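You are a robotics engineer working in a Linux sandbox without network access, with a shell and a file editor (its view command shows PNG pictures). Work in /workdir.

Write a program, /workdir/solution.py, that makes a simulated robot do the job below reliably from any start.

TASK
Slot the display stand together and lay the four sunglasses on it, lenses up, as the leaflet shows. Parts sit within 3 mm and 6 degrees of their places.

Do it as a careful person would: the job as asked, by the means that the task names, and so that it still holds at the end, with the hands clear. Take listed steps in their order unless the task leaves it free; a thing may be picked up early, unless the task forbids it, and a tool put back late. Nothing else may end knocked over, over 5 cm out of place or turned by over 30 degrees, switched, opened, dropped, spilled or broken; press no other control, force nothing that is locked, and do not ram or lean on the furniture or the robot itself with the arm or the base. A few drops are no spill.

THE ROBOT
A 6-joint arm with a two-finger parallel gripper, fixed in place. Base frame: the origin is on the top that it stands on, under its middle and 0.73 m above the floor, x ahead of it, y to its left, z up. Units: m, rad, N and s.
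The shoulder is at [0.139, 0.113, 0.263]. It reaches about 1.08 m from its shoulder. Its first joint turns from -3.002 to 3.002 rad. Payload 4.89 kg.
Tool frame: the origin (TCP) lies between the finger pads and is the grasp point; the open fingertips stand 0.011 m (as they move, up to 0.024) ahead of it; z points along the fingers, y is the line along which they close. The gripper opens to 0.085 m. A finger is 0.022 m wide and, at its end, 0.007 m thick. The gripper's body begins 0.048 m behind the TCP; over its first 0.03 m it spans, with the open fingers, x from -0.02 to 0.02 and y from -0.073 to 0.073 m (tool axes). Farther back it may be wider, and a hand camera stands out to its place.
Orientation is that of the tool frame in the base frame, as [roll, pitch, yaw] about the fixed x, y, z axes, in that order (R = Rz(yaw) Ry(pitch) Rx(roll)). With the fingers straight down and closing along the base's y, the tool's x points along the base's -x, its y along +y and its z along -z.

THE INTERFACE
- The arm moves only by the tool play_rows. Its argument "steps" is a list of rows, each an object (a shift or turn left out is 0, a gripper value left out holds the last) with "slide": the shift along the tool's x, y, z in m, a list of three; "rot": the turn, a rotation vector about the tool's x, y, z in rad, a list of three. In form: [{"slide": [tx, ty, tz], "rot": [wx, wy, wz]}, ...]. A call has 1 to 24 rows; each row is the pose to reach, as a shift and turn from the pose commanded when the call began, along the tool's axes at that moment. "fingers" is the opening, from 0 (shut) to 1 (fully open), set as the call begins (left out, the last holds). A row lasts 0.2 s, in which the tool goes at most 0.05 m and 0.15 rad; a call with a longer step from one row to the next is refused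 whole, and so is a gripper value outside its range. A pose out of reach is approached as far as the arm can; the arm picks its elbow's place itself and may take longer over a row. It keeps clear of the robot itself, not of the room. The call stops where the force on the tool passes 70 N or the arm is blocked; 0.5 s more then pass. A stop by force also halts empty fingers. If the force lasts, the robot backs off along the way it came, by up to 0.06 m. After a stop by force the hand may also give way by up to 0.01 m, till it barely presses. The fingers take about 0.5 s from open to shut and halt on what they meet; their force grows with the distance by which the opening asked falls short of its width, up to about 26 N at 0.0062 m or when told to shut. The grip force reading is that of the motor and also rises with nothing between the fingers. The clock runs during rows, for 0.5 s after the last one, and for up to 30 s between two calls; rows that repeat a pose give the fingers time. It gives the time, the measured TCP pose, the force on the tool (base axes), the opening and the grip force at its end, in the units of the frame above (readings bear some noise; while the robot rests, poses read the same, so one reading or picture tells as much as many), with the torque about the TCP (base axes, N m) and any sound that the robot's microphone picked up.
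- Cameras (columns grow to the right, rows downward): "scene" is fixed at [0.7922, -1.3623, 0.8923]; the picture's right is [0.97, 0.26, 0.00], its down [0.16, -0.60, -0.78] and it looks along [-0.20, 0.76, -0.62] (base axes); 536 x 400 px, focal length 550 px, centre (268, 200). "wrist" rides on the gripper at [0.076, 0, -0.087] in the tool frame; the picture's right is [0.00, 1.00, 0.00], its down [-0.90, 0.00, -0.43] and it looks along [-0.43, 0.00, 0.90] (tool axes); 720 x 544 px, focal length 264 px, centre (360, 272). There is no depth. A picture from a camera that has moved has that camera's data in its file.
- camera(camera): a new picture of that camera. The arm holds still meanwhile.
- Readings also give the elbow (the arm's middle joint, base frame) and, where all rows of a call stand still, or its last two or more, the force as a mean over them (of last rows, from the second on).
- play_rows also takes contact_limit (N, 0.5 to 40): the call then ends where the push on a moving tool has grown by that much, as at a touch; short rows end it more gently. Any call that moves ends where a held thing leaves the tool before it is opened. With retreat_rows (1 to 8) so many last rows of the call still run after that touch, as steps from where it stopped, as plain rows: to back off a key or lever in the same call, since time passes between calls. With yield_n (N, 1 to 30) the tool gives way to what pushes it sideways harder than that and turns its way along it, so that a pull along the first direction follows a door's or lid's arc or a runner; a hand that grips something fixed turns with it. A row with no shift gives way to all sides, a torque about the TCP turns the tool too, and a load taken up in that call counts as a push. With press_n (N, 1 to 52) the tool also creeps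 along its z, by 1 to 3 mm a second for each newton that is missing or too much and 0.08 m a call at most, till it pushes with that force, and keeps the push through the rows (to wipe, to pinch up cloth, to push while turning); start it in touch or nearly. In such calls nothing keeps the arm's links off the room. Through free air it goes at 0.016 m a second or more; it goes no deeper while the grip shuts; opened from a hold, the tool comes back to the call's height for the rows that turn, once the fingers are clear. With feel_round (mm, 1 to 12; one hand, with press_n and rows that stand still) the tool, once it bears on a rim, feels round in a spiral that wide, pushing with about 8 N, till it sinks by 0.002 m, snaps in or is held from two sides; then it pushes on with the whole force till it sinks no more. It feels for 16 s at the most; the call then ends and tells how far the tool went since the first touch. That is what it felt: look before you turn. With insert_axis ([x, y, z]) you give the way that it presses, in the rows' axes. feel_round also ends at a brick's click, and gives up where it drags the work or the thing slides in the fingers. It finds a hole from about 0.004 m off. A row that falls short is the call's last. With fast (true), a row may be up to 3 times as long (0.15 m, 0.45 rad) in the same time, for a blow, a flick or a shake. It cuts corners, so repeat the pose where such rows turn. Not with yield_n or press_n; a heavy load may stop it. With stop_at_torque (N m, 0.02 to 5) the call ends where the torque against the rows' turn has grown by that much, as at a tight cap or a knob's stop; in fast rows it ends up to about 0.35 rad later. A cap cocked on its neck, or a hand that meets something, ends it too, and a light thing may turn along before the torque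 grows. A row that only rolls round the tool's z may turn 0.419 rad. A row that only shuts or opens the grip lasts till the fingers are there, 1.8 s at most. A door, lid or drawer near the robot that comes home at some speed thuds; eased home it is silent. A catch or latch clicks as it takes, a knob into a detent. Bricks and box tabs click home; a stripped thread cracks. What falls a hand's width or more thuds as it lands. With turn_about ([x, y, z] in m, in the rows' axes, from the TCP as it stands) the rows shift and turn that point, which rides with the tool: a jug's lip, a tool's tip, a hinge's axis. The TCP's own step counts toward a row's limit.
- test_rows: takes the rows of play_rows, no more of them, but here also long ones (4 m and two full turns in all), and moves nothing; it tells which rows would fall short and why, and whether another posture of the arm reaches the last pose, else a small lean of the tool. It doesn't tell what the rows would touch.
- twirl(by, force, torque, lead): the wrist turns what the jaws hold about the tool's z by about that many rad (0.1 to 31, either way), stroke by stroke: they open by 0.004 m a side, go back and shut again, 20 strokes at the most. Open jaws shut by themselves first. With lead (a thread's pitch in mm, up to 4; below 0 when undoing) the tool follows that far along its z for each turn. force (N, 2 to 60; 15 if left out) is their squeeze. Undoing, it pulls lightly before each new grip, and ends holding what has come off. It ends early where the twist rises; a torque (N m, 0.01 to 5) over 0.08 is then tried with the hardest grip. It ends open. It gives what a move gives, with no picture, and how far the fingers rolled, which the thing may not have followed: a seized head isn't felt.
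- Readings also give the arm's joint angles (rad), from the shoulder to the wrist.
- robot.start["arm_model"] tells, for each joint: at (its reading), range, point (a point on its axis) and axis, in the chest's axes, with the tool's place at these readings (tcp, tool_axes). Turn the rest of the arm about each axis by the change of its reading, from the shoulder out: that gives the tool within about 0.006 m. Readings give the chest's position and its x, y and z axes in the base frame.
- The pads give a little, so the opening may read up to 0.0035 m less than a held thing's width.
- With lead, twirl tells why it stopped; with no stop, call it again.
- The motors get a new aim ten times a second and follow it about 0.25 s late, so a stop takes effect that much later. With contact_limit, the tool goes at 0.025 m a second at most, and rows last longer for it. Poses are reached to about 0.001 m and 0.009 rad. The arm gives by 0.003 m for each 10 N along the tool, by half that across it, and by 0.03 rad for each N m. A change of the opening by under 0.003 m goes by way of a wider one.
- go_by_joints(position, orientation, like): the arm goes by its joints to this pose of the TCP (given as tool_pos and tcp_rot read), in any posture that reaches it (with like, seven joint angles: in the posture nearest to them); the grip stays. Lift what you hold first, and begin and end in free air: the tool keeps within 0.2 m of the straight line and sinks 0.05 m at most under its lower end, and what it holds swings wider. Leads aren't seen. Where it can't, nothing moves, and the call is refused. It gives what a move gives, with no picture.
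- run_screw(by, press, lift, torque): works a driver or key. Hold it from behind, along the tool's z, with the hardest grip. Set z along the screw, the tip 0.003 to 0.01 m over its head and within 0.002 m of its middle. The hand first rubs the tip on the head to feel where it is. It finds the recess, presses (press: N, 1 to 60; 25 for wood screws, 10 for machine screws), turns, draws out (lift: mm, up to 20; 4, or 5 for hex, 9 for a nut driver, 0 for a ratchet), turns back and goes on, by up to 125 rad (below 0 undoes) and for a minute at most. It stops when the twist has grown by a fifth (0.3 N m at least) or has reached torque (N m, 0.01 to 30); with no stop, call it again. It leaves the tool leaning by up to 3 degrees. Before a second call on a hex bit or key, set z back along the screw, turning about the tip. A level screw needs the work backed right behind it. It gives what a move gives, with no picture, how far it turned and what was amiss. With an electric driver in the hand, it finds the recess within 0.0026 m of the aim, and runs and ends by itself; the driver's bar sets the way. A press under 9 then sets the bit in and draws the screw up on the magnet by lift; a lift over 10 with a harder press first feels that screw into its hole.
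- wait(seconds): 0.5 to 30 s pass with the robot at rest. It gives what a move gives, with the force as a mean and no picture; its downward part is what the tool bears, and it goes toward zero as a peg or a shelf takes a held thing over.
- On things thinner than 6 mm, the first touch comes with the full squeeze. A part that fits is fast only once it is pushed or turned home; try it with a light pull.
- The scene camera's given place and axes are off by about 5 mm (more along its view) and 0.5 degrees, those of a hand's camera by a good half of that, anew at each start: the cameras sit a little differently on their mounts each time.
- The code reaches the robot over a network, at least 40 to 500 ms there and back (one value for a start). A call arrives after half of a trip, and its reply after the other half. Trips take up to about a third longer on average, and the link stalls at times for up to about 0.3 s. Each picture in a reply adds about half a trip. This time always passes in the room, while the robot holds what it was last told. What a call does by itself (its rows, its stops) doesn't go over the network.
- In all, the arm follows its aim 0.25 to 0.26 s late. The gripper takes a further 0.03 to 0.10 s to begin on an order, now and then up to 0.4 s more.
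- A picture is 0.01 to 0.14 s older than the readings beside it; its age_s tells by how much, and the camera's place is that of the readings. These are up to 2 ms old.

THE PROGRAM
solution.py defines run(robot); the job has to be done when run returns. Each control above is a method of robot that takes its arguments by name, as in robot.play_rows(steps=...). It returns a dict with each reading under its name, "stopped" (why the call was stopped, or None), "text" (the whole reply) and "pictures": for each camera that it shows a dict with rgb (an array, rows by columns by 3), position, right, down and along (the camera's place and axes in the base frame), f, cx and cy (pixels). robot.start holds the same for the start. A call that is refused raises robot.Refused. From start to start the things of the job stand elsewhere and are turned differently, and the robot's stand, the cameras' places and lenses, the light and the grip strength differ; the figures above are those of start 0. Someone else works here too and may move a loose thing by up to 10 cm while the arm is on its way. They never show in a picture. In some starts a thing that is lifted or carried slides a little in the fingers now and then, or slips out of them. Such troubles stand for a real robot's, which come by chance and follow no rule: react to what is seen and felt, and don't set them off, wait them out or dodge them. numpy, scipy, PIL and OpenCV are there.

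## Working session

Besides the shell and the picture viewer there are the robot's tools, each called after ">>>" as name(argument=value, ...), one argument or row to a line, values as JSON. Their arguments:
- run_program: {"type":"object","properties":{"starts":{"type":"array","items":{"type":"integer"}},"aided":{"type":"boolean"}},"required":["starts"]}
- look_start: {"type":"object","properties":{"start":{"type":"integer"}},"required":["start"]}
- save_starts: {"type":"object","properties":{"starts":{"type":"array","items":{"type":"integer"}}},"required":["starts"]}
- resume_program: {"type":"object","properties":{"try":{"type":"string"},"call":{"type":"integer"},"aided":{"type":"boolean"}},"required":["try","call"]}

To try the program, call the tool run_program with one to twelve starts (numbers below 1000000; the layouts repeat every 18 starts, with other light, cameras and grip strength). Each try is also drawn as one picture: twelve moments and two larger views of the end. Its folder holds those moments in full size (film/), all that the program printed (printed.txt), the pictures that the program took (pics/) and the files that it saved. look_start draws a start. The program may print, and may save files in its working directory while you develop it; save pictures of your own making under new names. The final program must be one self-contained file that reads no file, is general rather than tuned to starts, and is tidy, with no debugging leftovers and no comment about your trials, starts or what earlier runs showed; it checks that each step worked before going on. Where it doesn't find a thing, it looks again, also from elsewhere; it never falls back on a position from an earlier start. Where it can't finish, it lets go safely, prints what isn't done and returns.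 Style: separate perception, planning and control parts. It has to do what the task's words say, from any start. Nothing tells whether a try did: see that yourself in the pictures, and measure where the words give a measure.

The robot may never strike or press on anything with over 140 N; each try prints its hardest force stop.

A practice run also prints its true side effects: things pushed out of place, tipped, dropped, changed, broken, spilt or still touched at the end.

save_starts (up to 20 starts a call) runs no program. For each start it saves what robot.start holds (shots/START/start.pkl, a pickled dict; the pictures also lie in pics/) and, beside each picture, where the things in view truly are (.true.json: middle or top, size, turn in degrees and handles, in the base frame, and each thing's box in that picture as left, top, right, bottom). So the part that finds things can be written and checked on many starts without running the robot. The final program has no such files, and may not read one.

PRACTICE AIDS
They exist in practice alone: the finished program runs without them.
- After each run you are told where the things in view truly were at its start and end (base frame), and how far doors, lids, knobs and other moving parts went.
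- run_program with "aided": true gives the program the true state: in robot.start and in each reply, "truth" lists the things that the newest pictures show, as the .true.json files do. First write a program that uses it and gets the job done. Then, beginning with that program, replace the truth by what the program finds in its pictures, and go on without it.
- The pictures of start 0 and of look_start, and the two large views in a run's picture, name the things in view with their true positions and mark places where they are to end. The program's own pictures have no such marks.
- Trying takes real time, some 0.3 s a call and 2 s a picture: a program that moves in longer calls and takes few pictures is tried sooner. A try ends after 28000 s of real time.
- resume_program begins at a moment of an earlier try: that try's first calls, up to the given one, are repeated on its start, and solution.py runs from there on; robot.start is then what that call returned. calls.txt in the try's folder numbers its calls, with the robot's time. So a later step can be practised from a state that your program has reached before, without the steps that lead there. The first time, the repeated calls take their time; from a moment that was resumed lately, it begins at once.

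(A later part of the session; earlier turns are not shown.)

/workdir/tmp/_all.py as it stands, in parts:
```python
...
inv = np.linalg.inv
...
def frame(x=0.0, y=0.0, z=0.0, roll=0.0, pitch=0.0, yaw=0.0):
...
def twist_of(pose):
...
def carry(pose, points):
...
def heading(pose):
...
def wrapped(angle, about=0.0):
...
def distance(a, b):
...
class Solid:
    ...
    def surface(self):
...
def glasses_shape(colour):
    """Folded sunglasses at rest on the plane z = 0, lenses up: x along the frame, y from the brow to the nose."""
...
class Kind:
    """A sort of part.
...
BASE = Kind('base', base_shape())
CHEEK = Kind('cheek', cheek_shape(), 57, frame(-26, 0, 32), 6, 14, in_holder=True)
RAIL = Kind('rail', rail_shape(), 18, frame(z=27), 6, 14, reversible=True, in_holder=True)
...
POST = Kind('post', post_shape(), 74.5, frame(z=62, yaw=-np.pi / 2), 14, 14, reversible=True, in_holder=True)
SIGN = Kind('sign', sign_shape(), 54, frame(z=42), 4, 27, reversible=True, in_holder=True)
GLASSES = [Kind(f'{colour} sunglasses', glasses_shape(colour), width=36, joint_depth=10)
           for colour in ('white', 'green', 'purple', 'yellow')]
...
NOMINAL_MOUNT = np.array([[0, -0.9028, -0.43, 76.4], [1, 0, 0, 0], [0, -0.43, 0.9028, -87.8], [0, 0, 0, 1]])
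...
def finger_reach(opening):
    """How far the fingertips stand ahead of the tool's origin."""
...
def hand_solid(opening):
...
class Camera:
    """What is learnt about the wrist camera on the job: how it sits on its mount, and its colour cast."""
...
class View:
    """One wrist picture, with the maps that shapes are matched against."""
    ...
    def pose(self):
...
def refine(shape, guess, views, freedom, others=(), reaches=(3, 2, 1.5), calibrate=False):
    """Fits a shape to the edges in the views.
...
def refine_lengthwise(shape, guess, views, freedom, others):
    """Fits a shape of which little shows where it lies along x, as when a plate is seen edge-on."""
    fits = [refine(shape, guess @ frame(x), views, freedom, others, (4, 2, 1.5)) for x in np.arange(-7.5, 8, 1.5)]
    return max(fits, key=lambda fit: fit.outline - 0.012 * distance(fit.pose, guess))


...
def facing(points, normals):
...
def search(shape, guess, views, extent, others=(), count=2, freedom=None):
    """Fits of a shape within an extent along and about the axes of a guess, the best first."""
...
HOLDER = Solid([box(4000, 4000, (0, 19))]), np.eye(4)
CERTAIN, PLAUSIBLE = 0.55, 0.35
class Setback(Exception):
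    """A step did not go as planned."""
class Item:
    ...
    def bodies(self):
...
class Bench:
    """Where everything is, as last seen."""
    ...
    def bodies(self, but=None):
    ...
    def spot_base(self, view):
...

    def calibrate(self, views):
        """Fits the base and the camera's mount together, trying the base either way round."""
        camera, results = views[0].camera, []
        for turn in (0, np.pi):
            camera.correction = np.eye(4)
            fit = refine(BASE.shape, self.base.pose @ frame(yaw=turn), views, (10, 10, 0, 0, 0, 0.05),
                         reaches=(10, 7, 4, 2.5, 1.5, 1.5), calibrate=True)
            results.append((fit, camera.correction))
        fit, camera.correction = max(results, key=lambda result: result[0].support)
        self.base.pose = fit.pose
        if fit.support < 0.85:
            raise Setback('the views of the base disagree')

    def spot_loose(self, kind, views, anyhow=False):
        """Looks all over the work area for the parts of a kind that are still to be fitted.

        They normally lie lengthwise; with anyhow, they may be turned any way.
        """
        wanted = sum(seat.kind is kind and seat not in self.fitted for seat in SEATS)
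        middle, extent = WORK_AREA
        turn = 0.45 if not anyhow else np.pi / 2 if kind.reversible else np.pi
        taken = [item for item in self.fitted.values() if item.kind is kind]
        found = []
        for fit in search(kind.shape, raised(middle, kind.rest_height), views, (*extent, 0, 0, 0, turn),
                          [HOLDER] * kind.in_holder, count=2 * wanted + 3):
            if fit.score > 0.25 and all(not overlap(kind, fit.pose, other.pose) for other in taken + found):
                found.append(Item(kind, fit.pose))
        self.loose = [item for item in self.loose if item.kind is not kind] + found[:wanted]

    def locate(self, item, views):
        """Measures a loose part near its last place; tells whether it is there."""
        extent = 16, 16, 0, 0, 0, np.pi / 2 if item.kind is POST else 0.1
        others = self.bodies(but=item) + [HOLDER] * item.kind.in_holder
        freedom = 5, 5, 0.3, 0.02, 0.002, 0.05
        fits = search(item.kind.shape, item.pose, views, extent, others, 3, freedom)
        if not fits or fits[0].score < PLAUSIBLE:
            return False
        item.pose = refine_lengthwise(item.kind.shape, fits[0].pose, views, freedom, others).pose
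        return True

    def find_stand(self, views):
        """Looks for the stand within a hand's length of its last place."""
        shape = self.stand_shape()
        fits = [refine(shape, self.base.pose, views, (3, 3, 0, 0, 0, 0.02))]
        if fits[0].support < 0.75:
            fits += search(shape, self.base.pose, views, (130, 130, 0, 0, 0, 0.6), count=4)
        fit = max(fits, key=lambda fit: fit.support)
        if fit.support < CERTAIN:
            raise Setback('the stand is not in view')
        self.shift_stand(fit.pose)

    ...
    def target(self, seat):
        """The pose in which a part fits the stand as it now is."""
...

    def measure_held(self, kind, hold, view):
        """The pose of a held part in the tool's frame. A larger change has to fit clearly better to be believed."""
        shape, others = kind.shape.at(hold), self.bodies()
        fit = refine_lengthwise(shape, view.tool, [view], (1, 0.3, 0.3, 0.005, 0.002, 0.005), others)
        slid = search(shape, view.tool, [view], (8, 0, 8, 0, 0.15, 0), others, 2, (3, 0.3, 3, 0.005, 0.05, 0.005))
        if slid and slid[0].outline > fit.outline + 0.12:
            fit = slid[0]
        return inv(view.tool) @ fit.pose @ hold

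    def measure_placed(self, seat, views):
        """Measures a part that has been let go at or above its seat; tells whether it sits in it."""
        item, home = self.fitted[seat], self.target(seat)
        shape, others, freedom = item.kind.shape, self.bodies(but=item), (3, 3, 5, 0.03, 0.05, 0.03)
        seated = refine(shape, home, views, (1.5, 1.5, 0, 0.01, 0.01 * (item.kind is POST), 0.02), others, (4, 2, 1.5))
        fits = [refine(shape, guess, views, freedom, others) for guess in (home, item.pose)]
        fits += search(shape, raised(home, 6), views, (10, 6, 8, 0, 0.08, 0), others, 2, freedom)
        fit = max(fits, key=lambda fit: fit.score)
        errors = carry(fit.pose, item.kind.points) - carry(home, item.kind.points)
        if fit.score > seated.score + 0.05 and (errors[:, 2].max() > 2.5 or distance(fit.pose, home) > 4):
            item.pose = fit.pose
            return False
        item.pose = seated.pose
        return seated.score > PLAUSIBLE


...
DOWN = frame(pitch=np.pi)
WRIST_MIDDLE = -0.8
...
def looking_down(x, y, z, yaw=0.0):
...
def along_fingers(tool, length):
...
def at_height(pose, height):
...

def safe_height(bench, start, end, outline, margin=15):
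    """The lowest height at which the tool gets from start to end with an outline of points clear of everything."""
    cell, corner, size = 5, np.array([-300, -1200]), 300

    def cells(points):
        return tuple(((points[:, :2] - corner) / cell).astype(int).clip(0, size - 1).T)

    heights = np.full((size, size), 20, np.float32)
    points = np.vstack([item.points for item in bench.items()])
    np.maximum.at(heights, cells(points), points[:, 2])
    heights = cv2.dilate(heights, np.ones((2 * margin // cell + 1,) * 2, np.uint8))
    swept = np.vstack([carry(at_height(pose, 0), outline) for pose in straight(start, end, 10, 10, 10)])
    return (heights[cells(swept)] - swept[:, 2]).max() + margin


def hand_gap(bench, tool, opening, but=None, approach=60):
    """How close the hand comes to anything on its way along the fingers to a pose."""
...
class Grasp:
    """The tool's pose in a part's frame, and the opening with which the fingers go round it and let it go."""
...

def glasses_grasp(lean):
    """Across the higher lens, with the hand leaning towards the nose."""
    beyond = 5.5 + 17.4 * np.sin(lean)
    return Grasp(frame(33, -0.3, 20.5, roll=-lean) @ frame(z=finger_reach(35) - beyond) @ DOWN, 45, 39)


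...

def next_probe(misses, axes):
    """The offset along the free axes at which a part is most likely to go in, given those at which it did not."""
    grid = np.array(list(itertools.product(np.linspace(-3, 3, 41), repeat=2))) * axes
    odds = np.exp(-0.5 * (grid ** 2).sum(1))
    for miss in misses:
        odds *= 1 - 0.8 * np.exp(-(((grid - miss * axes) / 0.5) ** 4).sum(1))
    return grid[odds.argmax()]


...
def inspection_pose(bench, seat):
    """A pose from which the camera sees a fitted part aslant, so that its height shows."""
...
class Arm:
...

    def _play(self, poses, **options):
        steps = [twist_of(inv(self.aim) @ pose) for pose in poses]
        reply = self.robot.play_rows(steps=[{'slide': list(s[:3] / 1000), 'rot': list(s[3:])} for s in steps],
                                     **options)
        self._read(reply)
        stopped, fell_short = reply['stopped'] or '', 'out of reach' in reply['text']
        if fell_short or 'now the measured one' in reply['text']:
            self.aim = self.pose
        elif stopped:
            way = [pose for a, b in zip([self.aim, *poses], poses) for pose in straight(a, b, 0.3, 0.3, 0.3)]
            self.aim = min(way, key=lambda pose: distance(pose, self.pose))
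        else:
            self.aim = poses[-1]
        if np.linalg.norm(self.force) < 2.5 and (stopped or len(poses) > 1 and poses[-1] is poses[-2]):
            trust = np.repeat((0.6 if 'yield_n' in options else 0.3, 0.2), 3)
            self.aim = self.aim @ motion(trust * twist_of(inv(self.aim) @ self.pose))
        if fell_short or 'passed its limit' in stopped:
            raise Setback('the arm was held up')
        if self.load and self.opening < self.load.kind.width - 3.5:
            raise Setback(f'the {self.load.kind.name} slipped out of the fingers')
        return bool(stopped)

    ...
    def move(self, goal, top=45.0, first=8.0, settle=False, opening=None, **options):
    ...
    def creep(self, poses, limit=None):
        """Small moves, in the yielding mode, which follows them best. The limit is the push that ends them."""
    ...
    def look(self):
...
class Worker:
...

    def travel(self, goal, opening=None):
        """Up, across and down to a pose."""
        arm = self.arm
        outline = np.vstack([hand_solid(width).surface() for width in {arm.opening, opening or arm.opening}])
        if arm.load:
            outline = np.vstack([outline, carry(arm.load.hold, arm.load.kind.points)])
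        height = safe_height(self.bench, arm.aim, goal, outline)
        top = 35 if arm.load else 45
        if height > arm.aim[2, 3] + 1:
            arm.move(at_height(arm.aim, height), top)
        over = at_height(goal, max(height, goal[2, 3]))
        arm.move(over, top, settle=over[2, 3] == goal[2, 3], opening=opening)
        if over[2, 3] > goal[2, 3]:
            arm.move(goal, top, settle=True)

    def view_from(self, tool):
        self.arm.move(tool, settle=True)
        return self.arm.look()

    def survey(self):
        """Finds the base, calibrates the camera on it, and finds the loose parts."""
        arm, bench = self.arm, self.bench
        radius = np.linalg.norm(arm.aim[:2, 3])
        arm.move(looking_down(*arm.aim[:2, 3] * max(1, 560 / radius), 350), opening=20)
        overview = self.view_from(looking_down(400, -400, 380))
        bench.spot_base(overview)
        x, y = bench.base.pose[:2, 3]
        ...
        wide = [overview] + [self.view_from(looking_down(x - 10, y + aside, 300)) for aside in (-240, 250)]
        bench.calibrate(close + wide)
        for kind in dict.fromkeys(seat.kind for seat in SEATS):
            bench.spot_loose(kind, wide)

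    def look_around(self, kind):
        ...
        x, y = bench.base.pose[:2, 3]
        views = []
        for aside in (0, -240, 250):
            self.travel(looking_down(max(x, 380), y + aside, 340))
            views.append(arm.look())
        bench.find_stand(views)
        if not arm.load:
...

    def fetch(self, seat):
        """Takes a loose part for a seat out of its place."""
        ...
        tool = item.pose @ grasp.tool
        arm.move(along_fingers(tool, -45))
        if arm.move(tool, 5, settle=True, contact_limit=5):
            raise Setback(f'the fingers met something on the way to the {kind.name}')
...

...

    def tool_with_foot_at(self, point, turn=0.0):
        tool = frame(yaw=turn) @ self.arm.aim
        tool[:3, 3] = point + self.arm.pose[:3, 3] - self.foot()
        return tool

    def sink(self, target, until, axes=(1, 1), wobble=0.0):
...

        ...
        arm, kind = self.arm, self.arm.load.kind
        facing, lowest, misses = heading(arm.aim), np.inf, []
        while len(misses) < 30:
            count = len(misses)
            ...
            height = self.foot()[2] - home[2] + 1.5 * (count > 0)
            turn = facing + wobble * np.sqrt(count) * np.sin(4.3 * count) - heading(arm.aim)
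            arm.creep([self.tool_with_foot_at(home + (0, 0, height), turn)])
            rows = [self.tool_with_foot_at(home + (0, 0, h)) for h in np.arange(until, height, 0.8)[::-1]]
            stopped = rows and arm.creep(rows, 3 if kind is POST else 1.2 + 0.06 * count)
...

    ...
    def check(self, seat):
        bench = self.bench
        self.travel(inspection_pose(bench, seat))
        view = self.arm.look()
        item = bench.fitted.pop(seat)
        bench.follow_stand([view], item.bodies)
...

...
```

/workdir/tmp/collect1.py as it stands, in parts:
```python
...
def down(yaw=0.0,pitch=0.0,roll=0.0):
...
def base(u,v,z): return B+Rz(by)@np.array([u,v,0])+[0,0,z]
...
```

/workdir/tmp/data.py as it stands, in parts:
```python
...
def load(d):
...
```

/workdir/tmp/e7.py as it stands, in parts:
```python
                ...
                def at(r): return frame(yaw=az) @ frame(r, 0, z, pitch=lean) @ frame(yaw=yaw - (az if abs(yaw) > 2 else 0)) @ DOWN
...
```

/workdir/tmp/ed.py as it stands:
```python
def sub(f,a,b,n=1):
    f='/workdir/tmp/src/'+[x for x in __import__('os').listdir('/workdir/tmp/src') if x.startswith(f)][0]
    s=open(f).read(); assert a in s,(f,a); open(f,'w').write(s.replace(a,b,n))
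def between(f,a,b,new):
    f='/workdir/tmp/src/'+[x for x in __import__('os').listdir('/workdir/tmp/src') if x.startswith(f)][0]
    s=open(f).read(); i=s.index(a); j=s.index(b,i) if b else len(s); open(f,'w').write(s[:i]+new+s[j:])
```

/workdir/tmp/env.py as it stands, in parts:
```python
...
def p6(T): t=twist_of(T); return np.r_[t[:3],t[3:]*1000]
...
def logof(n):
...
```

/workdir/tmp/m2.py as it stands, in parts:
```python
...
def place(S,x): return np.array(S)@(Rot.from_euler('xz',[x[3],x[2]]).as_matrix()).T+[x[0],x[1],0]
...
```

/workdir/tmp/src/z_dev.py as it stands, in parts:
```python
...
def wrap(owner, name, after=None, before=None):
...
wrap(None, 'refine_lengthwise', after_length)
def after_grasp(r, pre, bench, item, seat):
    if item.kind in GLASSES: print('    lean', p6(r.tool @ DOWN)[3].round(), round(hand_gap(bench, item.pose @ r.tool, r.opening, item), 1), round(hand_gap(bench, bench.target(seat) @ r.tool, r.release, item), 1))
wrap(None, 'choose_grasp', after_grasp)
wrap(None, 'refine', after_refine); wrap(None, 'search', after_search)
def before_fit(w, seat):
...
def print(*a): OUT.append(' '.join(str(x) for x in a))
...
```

```bash
cd /workdir/tmp; python3 - <<'E'
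from ed import *
sub('a',"GLASSES = [Kind(f'{colour} sunglasses', glasses_shape(colour), width=36, joint_depth=10)","GLASSES = [Kind(f'{colour} sunglasses', glasses_shape(colour), 0, frame(33, -0.3, 20.5), 35, 10)")
sub('b','''for x in np.arange(-7.5, 8, 1.5)]
    return max(fits, key=lambda fit: fit.outline - 0.012 * distance(fit.pose, guess))''','''for x in np.arange(-18, 19, 1.5)]
    return max(fits, key=lambda fit: fit.score - 0.04 * np.log1p(distance(fit.pose, guess) / 1.5))''')
between('c','    def calibrate','    def spot_loose','''    def calibrate(self, turned, others):
        """Fits the base and the camera's mount together, from views with the tool turned different ways and others."""
        camera, views = turned[0].camera, turned + others
        camera.correction = np.eye(4)
        seen = [search(BASE.shape, self.base.pose, [view], (25, 25, 0, 0, 0, 0.03), count=3) for view in turned]
        if not all(seen):
            raise Setback('the base is not in view')
        equations = np.vstack([np.c_[np.eye(2), -view.tool[:2, :2]] for view in turned])
        middle_and_shift = np.linalg.lstsq(equations, np.concatenate([fits[0].pose[:2, 3] for fits in seen]), None)[0]
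        results = []
        for turn in (0, np.pi):
            camera.correction = inv(NOMINAL_MOUNT) @ frame(*middle_and_shift[2:]) @ NOMINAL_MOUNT
            fit = refine(BASE.shape, frame(*middle_and_shift[:2], yaw=heading(self.base.pose) + turn), views,
                         (10, 10, 0, 0, 0, 0.05), reaches=(10, 7, 4, 2.5, 1.5, 1.5), calibrate=True)
            results.append((fit, camera.correction))
        fit, camera.correction = max(results, key=lambda result: result[0].support)
        self.base.pose = fit.pose
        if any(refine(BASE.shape, fit.pose, [view], np.zeros(6), reaches=(1.5,)).support < 0.85 for view in turned):
            raise Setback('the views of the base disagree')

''')
between('c','    def locate','    def find_stand','''    def locate(self, item, views):
        """Measures a loose part near its last place; tells whether it is there."""
        extent = 20, 24, 0, 0, 0, np.pi / 2 if item.kind is POST else 0.2
        others = [body for other in self.items() if other.kind is not item.kind for body in other.bodies]
        others += [HOLDER] * item.kind.in_holder
        fits = search(item.kind.shape, item.pose, views, extent, others, 4, (5, 5, 0.3, 0.02, 0.002, 0.05))
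        if not fits or fits[0].score < PLAUSIBLE or fits[0].outline < CERTAIN:
            return False
        item.pose = fits[0].pose
        return True

''')
between('c','    def measure_held','    def measure_placed','''    def measure_held(self, kind, hold, view):
        """The pose of a held part in the tool's frame. A larger change has to fit clearly better to be believed."""
        shape, guess, others = kind.shape.at(inv(kind.grip)), view.tool @ hold @ kind.grip, self.bodies()
        fit = refine_lengthwise(shape, guess, [view], (1, 0.3, 0.3, 0.005, 0.002, 0.005), others)
        slid = search(shape, guess, [view], (8, 0, 8, 0, 0.15, 0), others, 2, (3, 0.3, 3, 0.005, 0.05, 0.005))
        if slid and slid[0].outline > fit.outline + 0.12:
            fit = slid[0]
        return inv(view.tool) @ fit.pose @ inv(kind.grip)

''')
between('d','def glasses_grasp','def next_probe','''def grasps(bench, item, seat):
    """Ways to hold a part, the best first. Those that lean along it serve where the arm cannot come straight down."""
    kind = item.kind
    grips = [kind.grip @ frame(pitch=pitch) for pitch in (0, 0.12, -0.12, 0.24, -0.24, 0.36, -0.36)]
    if kind not in GLASSES:
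        return [Grasp(grip @ DOWN, kind.width + 14, kind.width + 10) for grip in grips]

    def across_lens(grip, lean):
        beyond_rim = 5.5 + kind.width / 2 * np.sin(lean)
        tool = grip @ frame(roll=-lean) @ frame(z=finger_reach(kind.width) - beyond_rim) @ DOWN
        return Grasp(tool, kind.width + 10, kind.width + 4)

    def room(grasp):
        return min(hand_gap(bench, item.pose @ grasp.tool, grasp.opening, item) - 1.5,
                   hand_gap(bench, bench.target(seat) @ grasp.tool, grasp.release, item), 1.5)

    return sorted((across_lens(grip, lean) for grip in grips[:5] for lean in np.arange(0, 0.45, 0.06)),
                  key=lambda grasp: -room(grasp))


def nearer_the_robot(pose, way):
    return frame(*-way * pose[:2, 3] / np.linalg.norm(pose[:2, 3])) @ pose


def viewpoint(bench, item):
    """A pose from which to look at a loose part. Upright plates are seen from the side that faces the stand."""
    grip = item.pose @ item.kind.grip
    aside = 55 * np.sign((inv(grip) @ bench.base.pose)[1, 3]) * (item.kind in (CHEEK, RAIL, SIGN))
    tool = looking_down(*carry(grip, np.array([0, aside, 70])), heading(grip))
    return nearer_the_robot(tool, min(0, np.linalg.norm(tool[:2, 3]) - (320 if tool[2, 3] > 150 else 360)))


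''')
sub('d','''def safe_height(''','''def turned_for_wrist(item):
    """A part's pose, or for a reversible part the opposite one if that suits the wrist better."""
    awkward = abs(wrapped(heading(item.pose @ item.kind.grip) - WRIST_MIDDLE)) > np.pi / 2
    return item.pose @ frame(yaw=np.pi * (awkward and item.kind.reversible))


def safe_height(''')
sub('e','''    def _play(self, poses, **options):
        steps = [twist_of(inv(self.aim) @ pose) for pose in poses]
        reply = self.robot.play_rows(steps=[{'slide': list(s[:3] / 1000), 'rot': list(s[3:])} for s in steps],
                                     **options)
''','''    def _rows(self, poses):
        steps = [twist_of(inv(self.aim) @ pose) for pose in poses]
        return [{'slide': list(step[:3] / 1000), 'rot': list(step[3:])} for step in steps]

    def reaches(self, poses):
        return 'fall short' not in self.robot.test_rows(steps=self._rows(poses))['text']

    def _play(self, poses, **options):
        reply = self.robot.play_rows(steps=self._rows(poses), **options)
''')
between('e','    def travel','    def view_from','''    def outline(self, opening=None):
        """Points on the hand and on what it holds, in the tool's frame."""
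        arm = self.arm
        points = [hand_solid(width).surface() for width in {arm.opening, opening or arm.opening}]
        return np.vstack(points + ([carry(arm.load.hold, arm.load.kind.points)] if arm.load else []))

    def travel(self, goal, opening=None):
        """Up, across and down to a pose."""
        arm = self.arm
        height = safe_height(self.bench, arm.aim, goal, self.outline(opening))
        top = 35 if arm.load else 45
        if height > arm.aim[2, 3] + 1:
            arm.move(at_height(arm.aim, height), top)
        over = at_height(goal, max(height, goal[2, 3]))
        arm.move(over, top, settle=over[2, 3] == goal[2, 3], opening=opening)
        if over[2, 3] > goal[2, 3]:
            arm.move(goal, top, settle=True)

    def look_from(self, tool, opening=None):
        """Takes a picture from a pose, or from as far above it as keeps the hand clear."""
        height = safe_height(self.bench, tool, tool, self.outline(opening))
        self.travel(at_height(tool, max(height, tool[2, 3])), opening)
        return self.arm.look()

''')
sub('e','bench.calibrate(close + wide)','bench.calibrate(close, wide)')
between('e','        views = []\n','        bench.find_stand','''        views = [self.look_from(looking_down(max(x, 380), y + aside, 340)) for aside in (0, -240, 250)]
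''')
between('e','    def fetch','        arm.move(along_fingers(tool, -45))','''    def find_part(self, seat):
        """Chooses a loose part for a seat and measures it from close by."""
        bench, kind = self.bench, seat.kind
        items = [item for item in bench.loose if item.kind is kind]
        if not items:
            raise Setback(f'no {kind.name} was found')
        item = min(items, key=lambda item: distance(item.pose, bench.target(seat)))
        for _ in range(3):
            expected = item.pose = turned_for_wrist(item)
            if not bench.locate(item, [self.look_from(viewpoint(bench, item), kind.width + 14)]):
                break
            if distance(item.pose, expected) < 8:
                item.pose = turned_for_wrist(item)
                return item
        raise Setback(f'the {kind.name} is not where it was')

    def choose_grasp(self, item, seat):
        for grasp in grasps(self.bench, item, seat):
            tool = nearer_the_robot(item.pose @ grasp.tool, 6)
            if self.arm.reaches([along_fingers(tool, -45), tool]):
                return grasp
        raise Setback(f'the {item.kind.name} is out of reach')

    def fetch(self, seat):
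        """Takes a loose part for a seat out of its place."""
        arm, bench, kind = self.arm, self.bench, seat.kind
        item = self.find_part(seat)
        grasp = self.choose_grasp(item, seat)
        tool = item.pose @ grasp.tool
''')
sub('e','        arm.move(along_fingers(tool, -45))\n','        self.travel(along_fingers(tool, -45), grasp.opening)\n')
sub('e','''    def tool_with_foot_at(self, point, turn=0.0):
        tool = frame(yaw=turn) @ self.arm.aim
''','''    def tool_with_foot_at(self, point, facing):
        tool = facing.copy()
''')
sub('e','facing, lowest, misses = heading(arm.aim), np.inf, []','facing, lowest, misses = arm.aim, np.inf, []')
sub('e','''            turn = facing + wobble * np.sqrt(count) * np.sin(4.3 * count) - heading(arm.aim)
            arm.creep([self.tool_with_foot_at(home + (0, 0, height), turn)])
            rows = [self.tool_with_foot_at(home + (0, 0, h)) for h in''','''            turned = frame(yaw=wobble * np.log1p(count) * np.sin(4.3 * count)) @ facing
            arm.creep([self.tool_with_foot_at(home + (0, 0, height), turned)])
            rows = [self.tool_with_foot_at(home + (0, 0, h), turned) for h in''')
sub('e','while len(misses) < 30','while len(misses) < 22')
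sub('e','''        self.travel(inspection_pose(bench, seat))
        view = self.arm.look()
''','''        view = self.look_from(inspection_pose(bench, seat))
''')
between('z','def after_grasp',"wrap(None, 'refine', ",'''def after_grasp(r, pre, w, item, seat):
    bench = w.bench
    print('    lean', p6(inv(item.kind.grip) @ r.tool @ DOWN)[3:5].round(), round(hand_gap(bench, item.pose @ r.tool, r.opening, item), 1), round(hand_gap(bench, bench.target(seat) @ r.tool, r.release, item), 1))
wrap(Worker, 'choose_grasp', after_grasp)
''')
E
cat > t9.py <<'E'
from env import *
import glob
for d in sorted(glob.glob('/workdir/runs/025*')):
    L=logof(d.split('/')[-1]); cs=list(L)[:6]; cam=Camera()
    V=[View(dict(L[c]['pic'],rgb=cv2.imread(L[c]['file'])[:,:,::-1].copy()),20,cam) for c in cs]
    b=Bench(); b.spot_base(V[0]); t=time.time()
    try: b.calibrate(V[1:4],[V[0]]+V[4:])
    except Setback as e: print(e)
    print(d[-2:],p6(cam.correction),p6(b.base.pose),[round(refine(BASE.shape,b.base.pose,[v],np.zeros(6),reaches=(1.5,)).support,2) for v in V],round(time.time()-t,1))
E
python3 t9.py | sed 's/np.float64//g'
```

```text
37 [ 2.13 -1.88  0.09  1.86  0.48  4.66] [ 455.61 -432.25   -0.     -0.     -0.    -26.29] [(1.0), (0.99), (1.0), (0.99), (1.0), (0.98)] 1.0
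38 [-3.38 -3.82 -4.92  2.01 -2.52 -1.43] [ 435.29 -339.49   -0.     -0.      0.    -11.02] [(0.99), (0.99), (1.0), (1.0), (1.0), (1.0)] 0.9
39 [-0.03 -0.48  0.79  0.08 -5.55 -1.24] [ 386.42 -428.74    0.      0.      0.     63.29] [(1.0), (1.0), (1.0), (1.0), (1.0), (1.0)] 1.0
40 [-1.65 -1.89  5.36  1.97  3.98  1.57] [ 375.85 -379.58    0.      0.      0.    -76.16] [(1.0), (0.98), (1.0), (1.0), (1.0), (1.0)] 1.0
41 [-2.45 -0.73  0.25 -3.99  0.63 -2.57] [ 461.85 -434.93   -0.     -0.      0.     69.27] [(0.98), (0.98), (1.0), (1.0), (0.99), (1.0)] 0.9
42 [-4.11  0.69 -7.79  2.7  -2.23  0.74] [ 299.73 -426.64   -0.      0.      0.     80.92] [(0.99), (0.98), (0.99), (0.97), (0.99), (1.0)] 1.0
```

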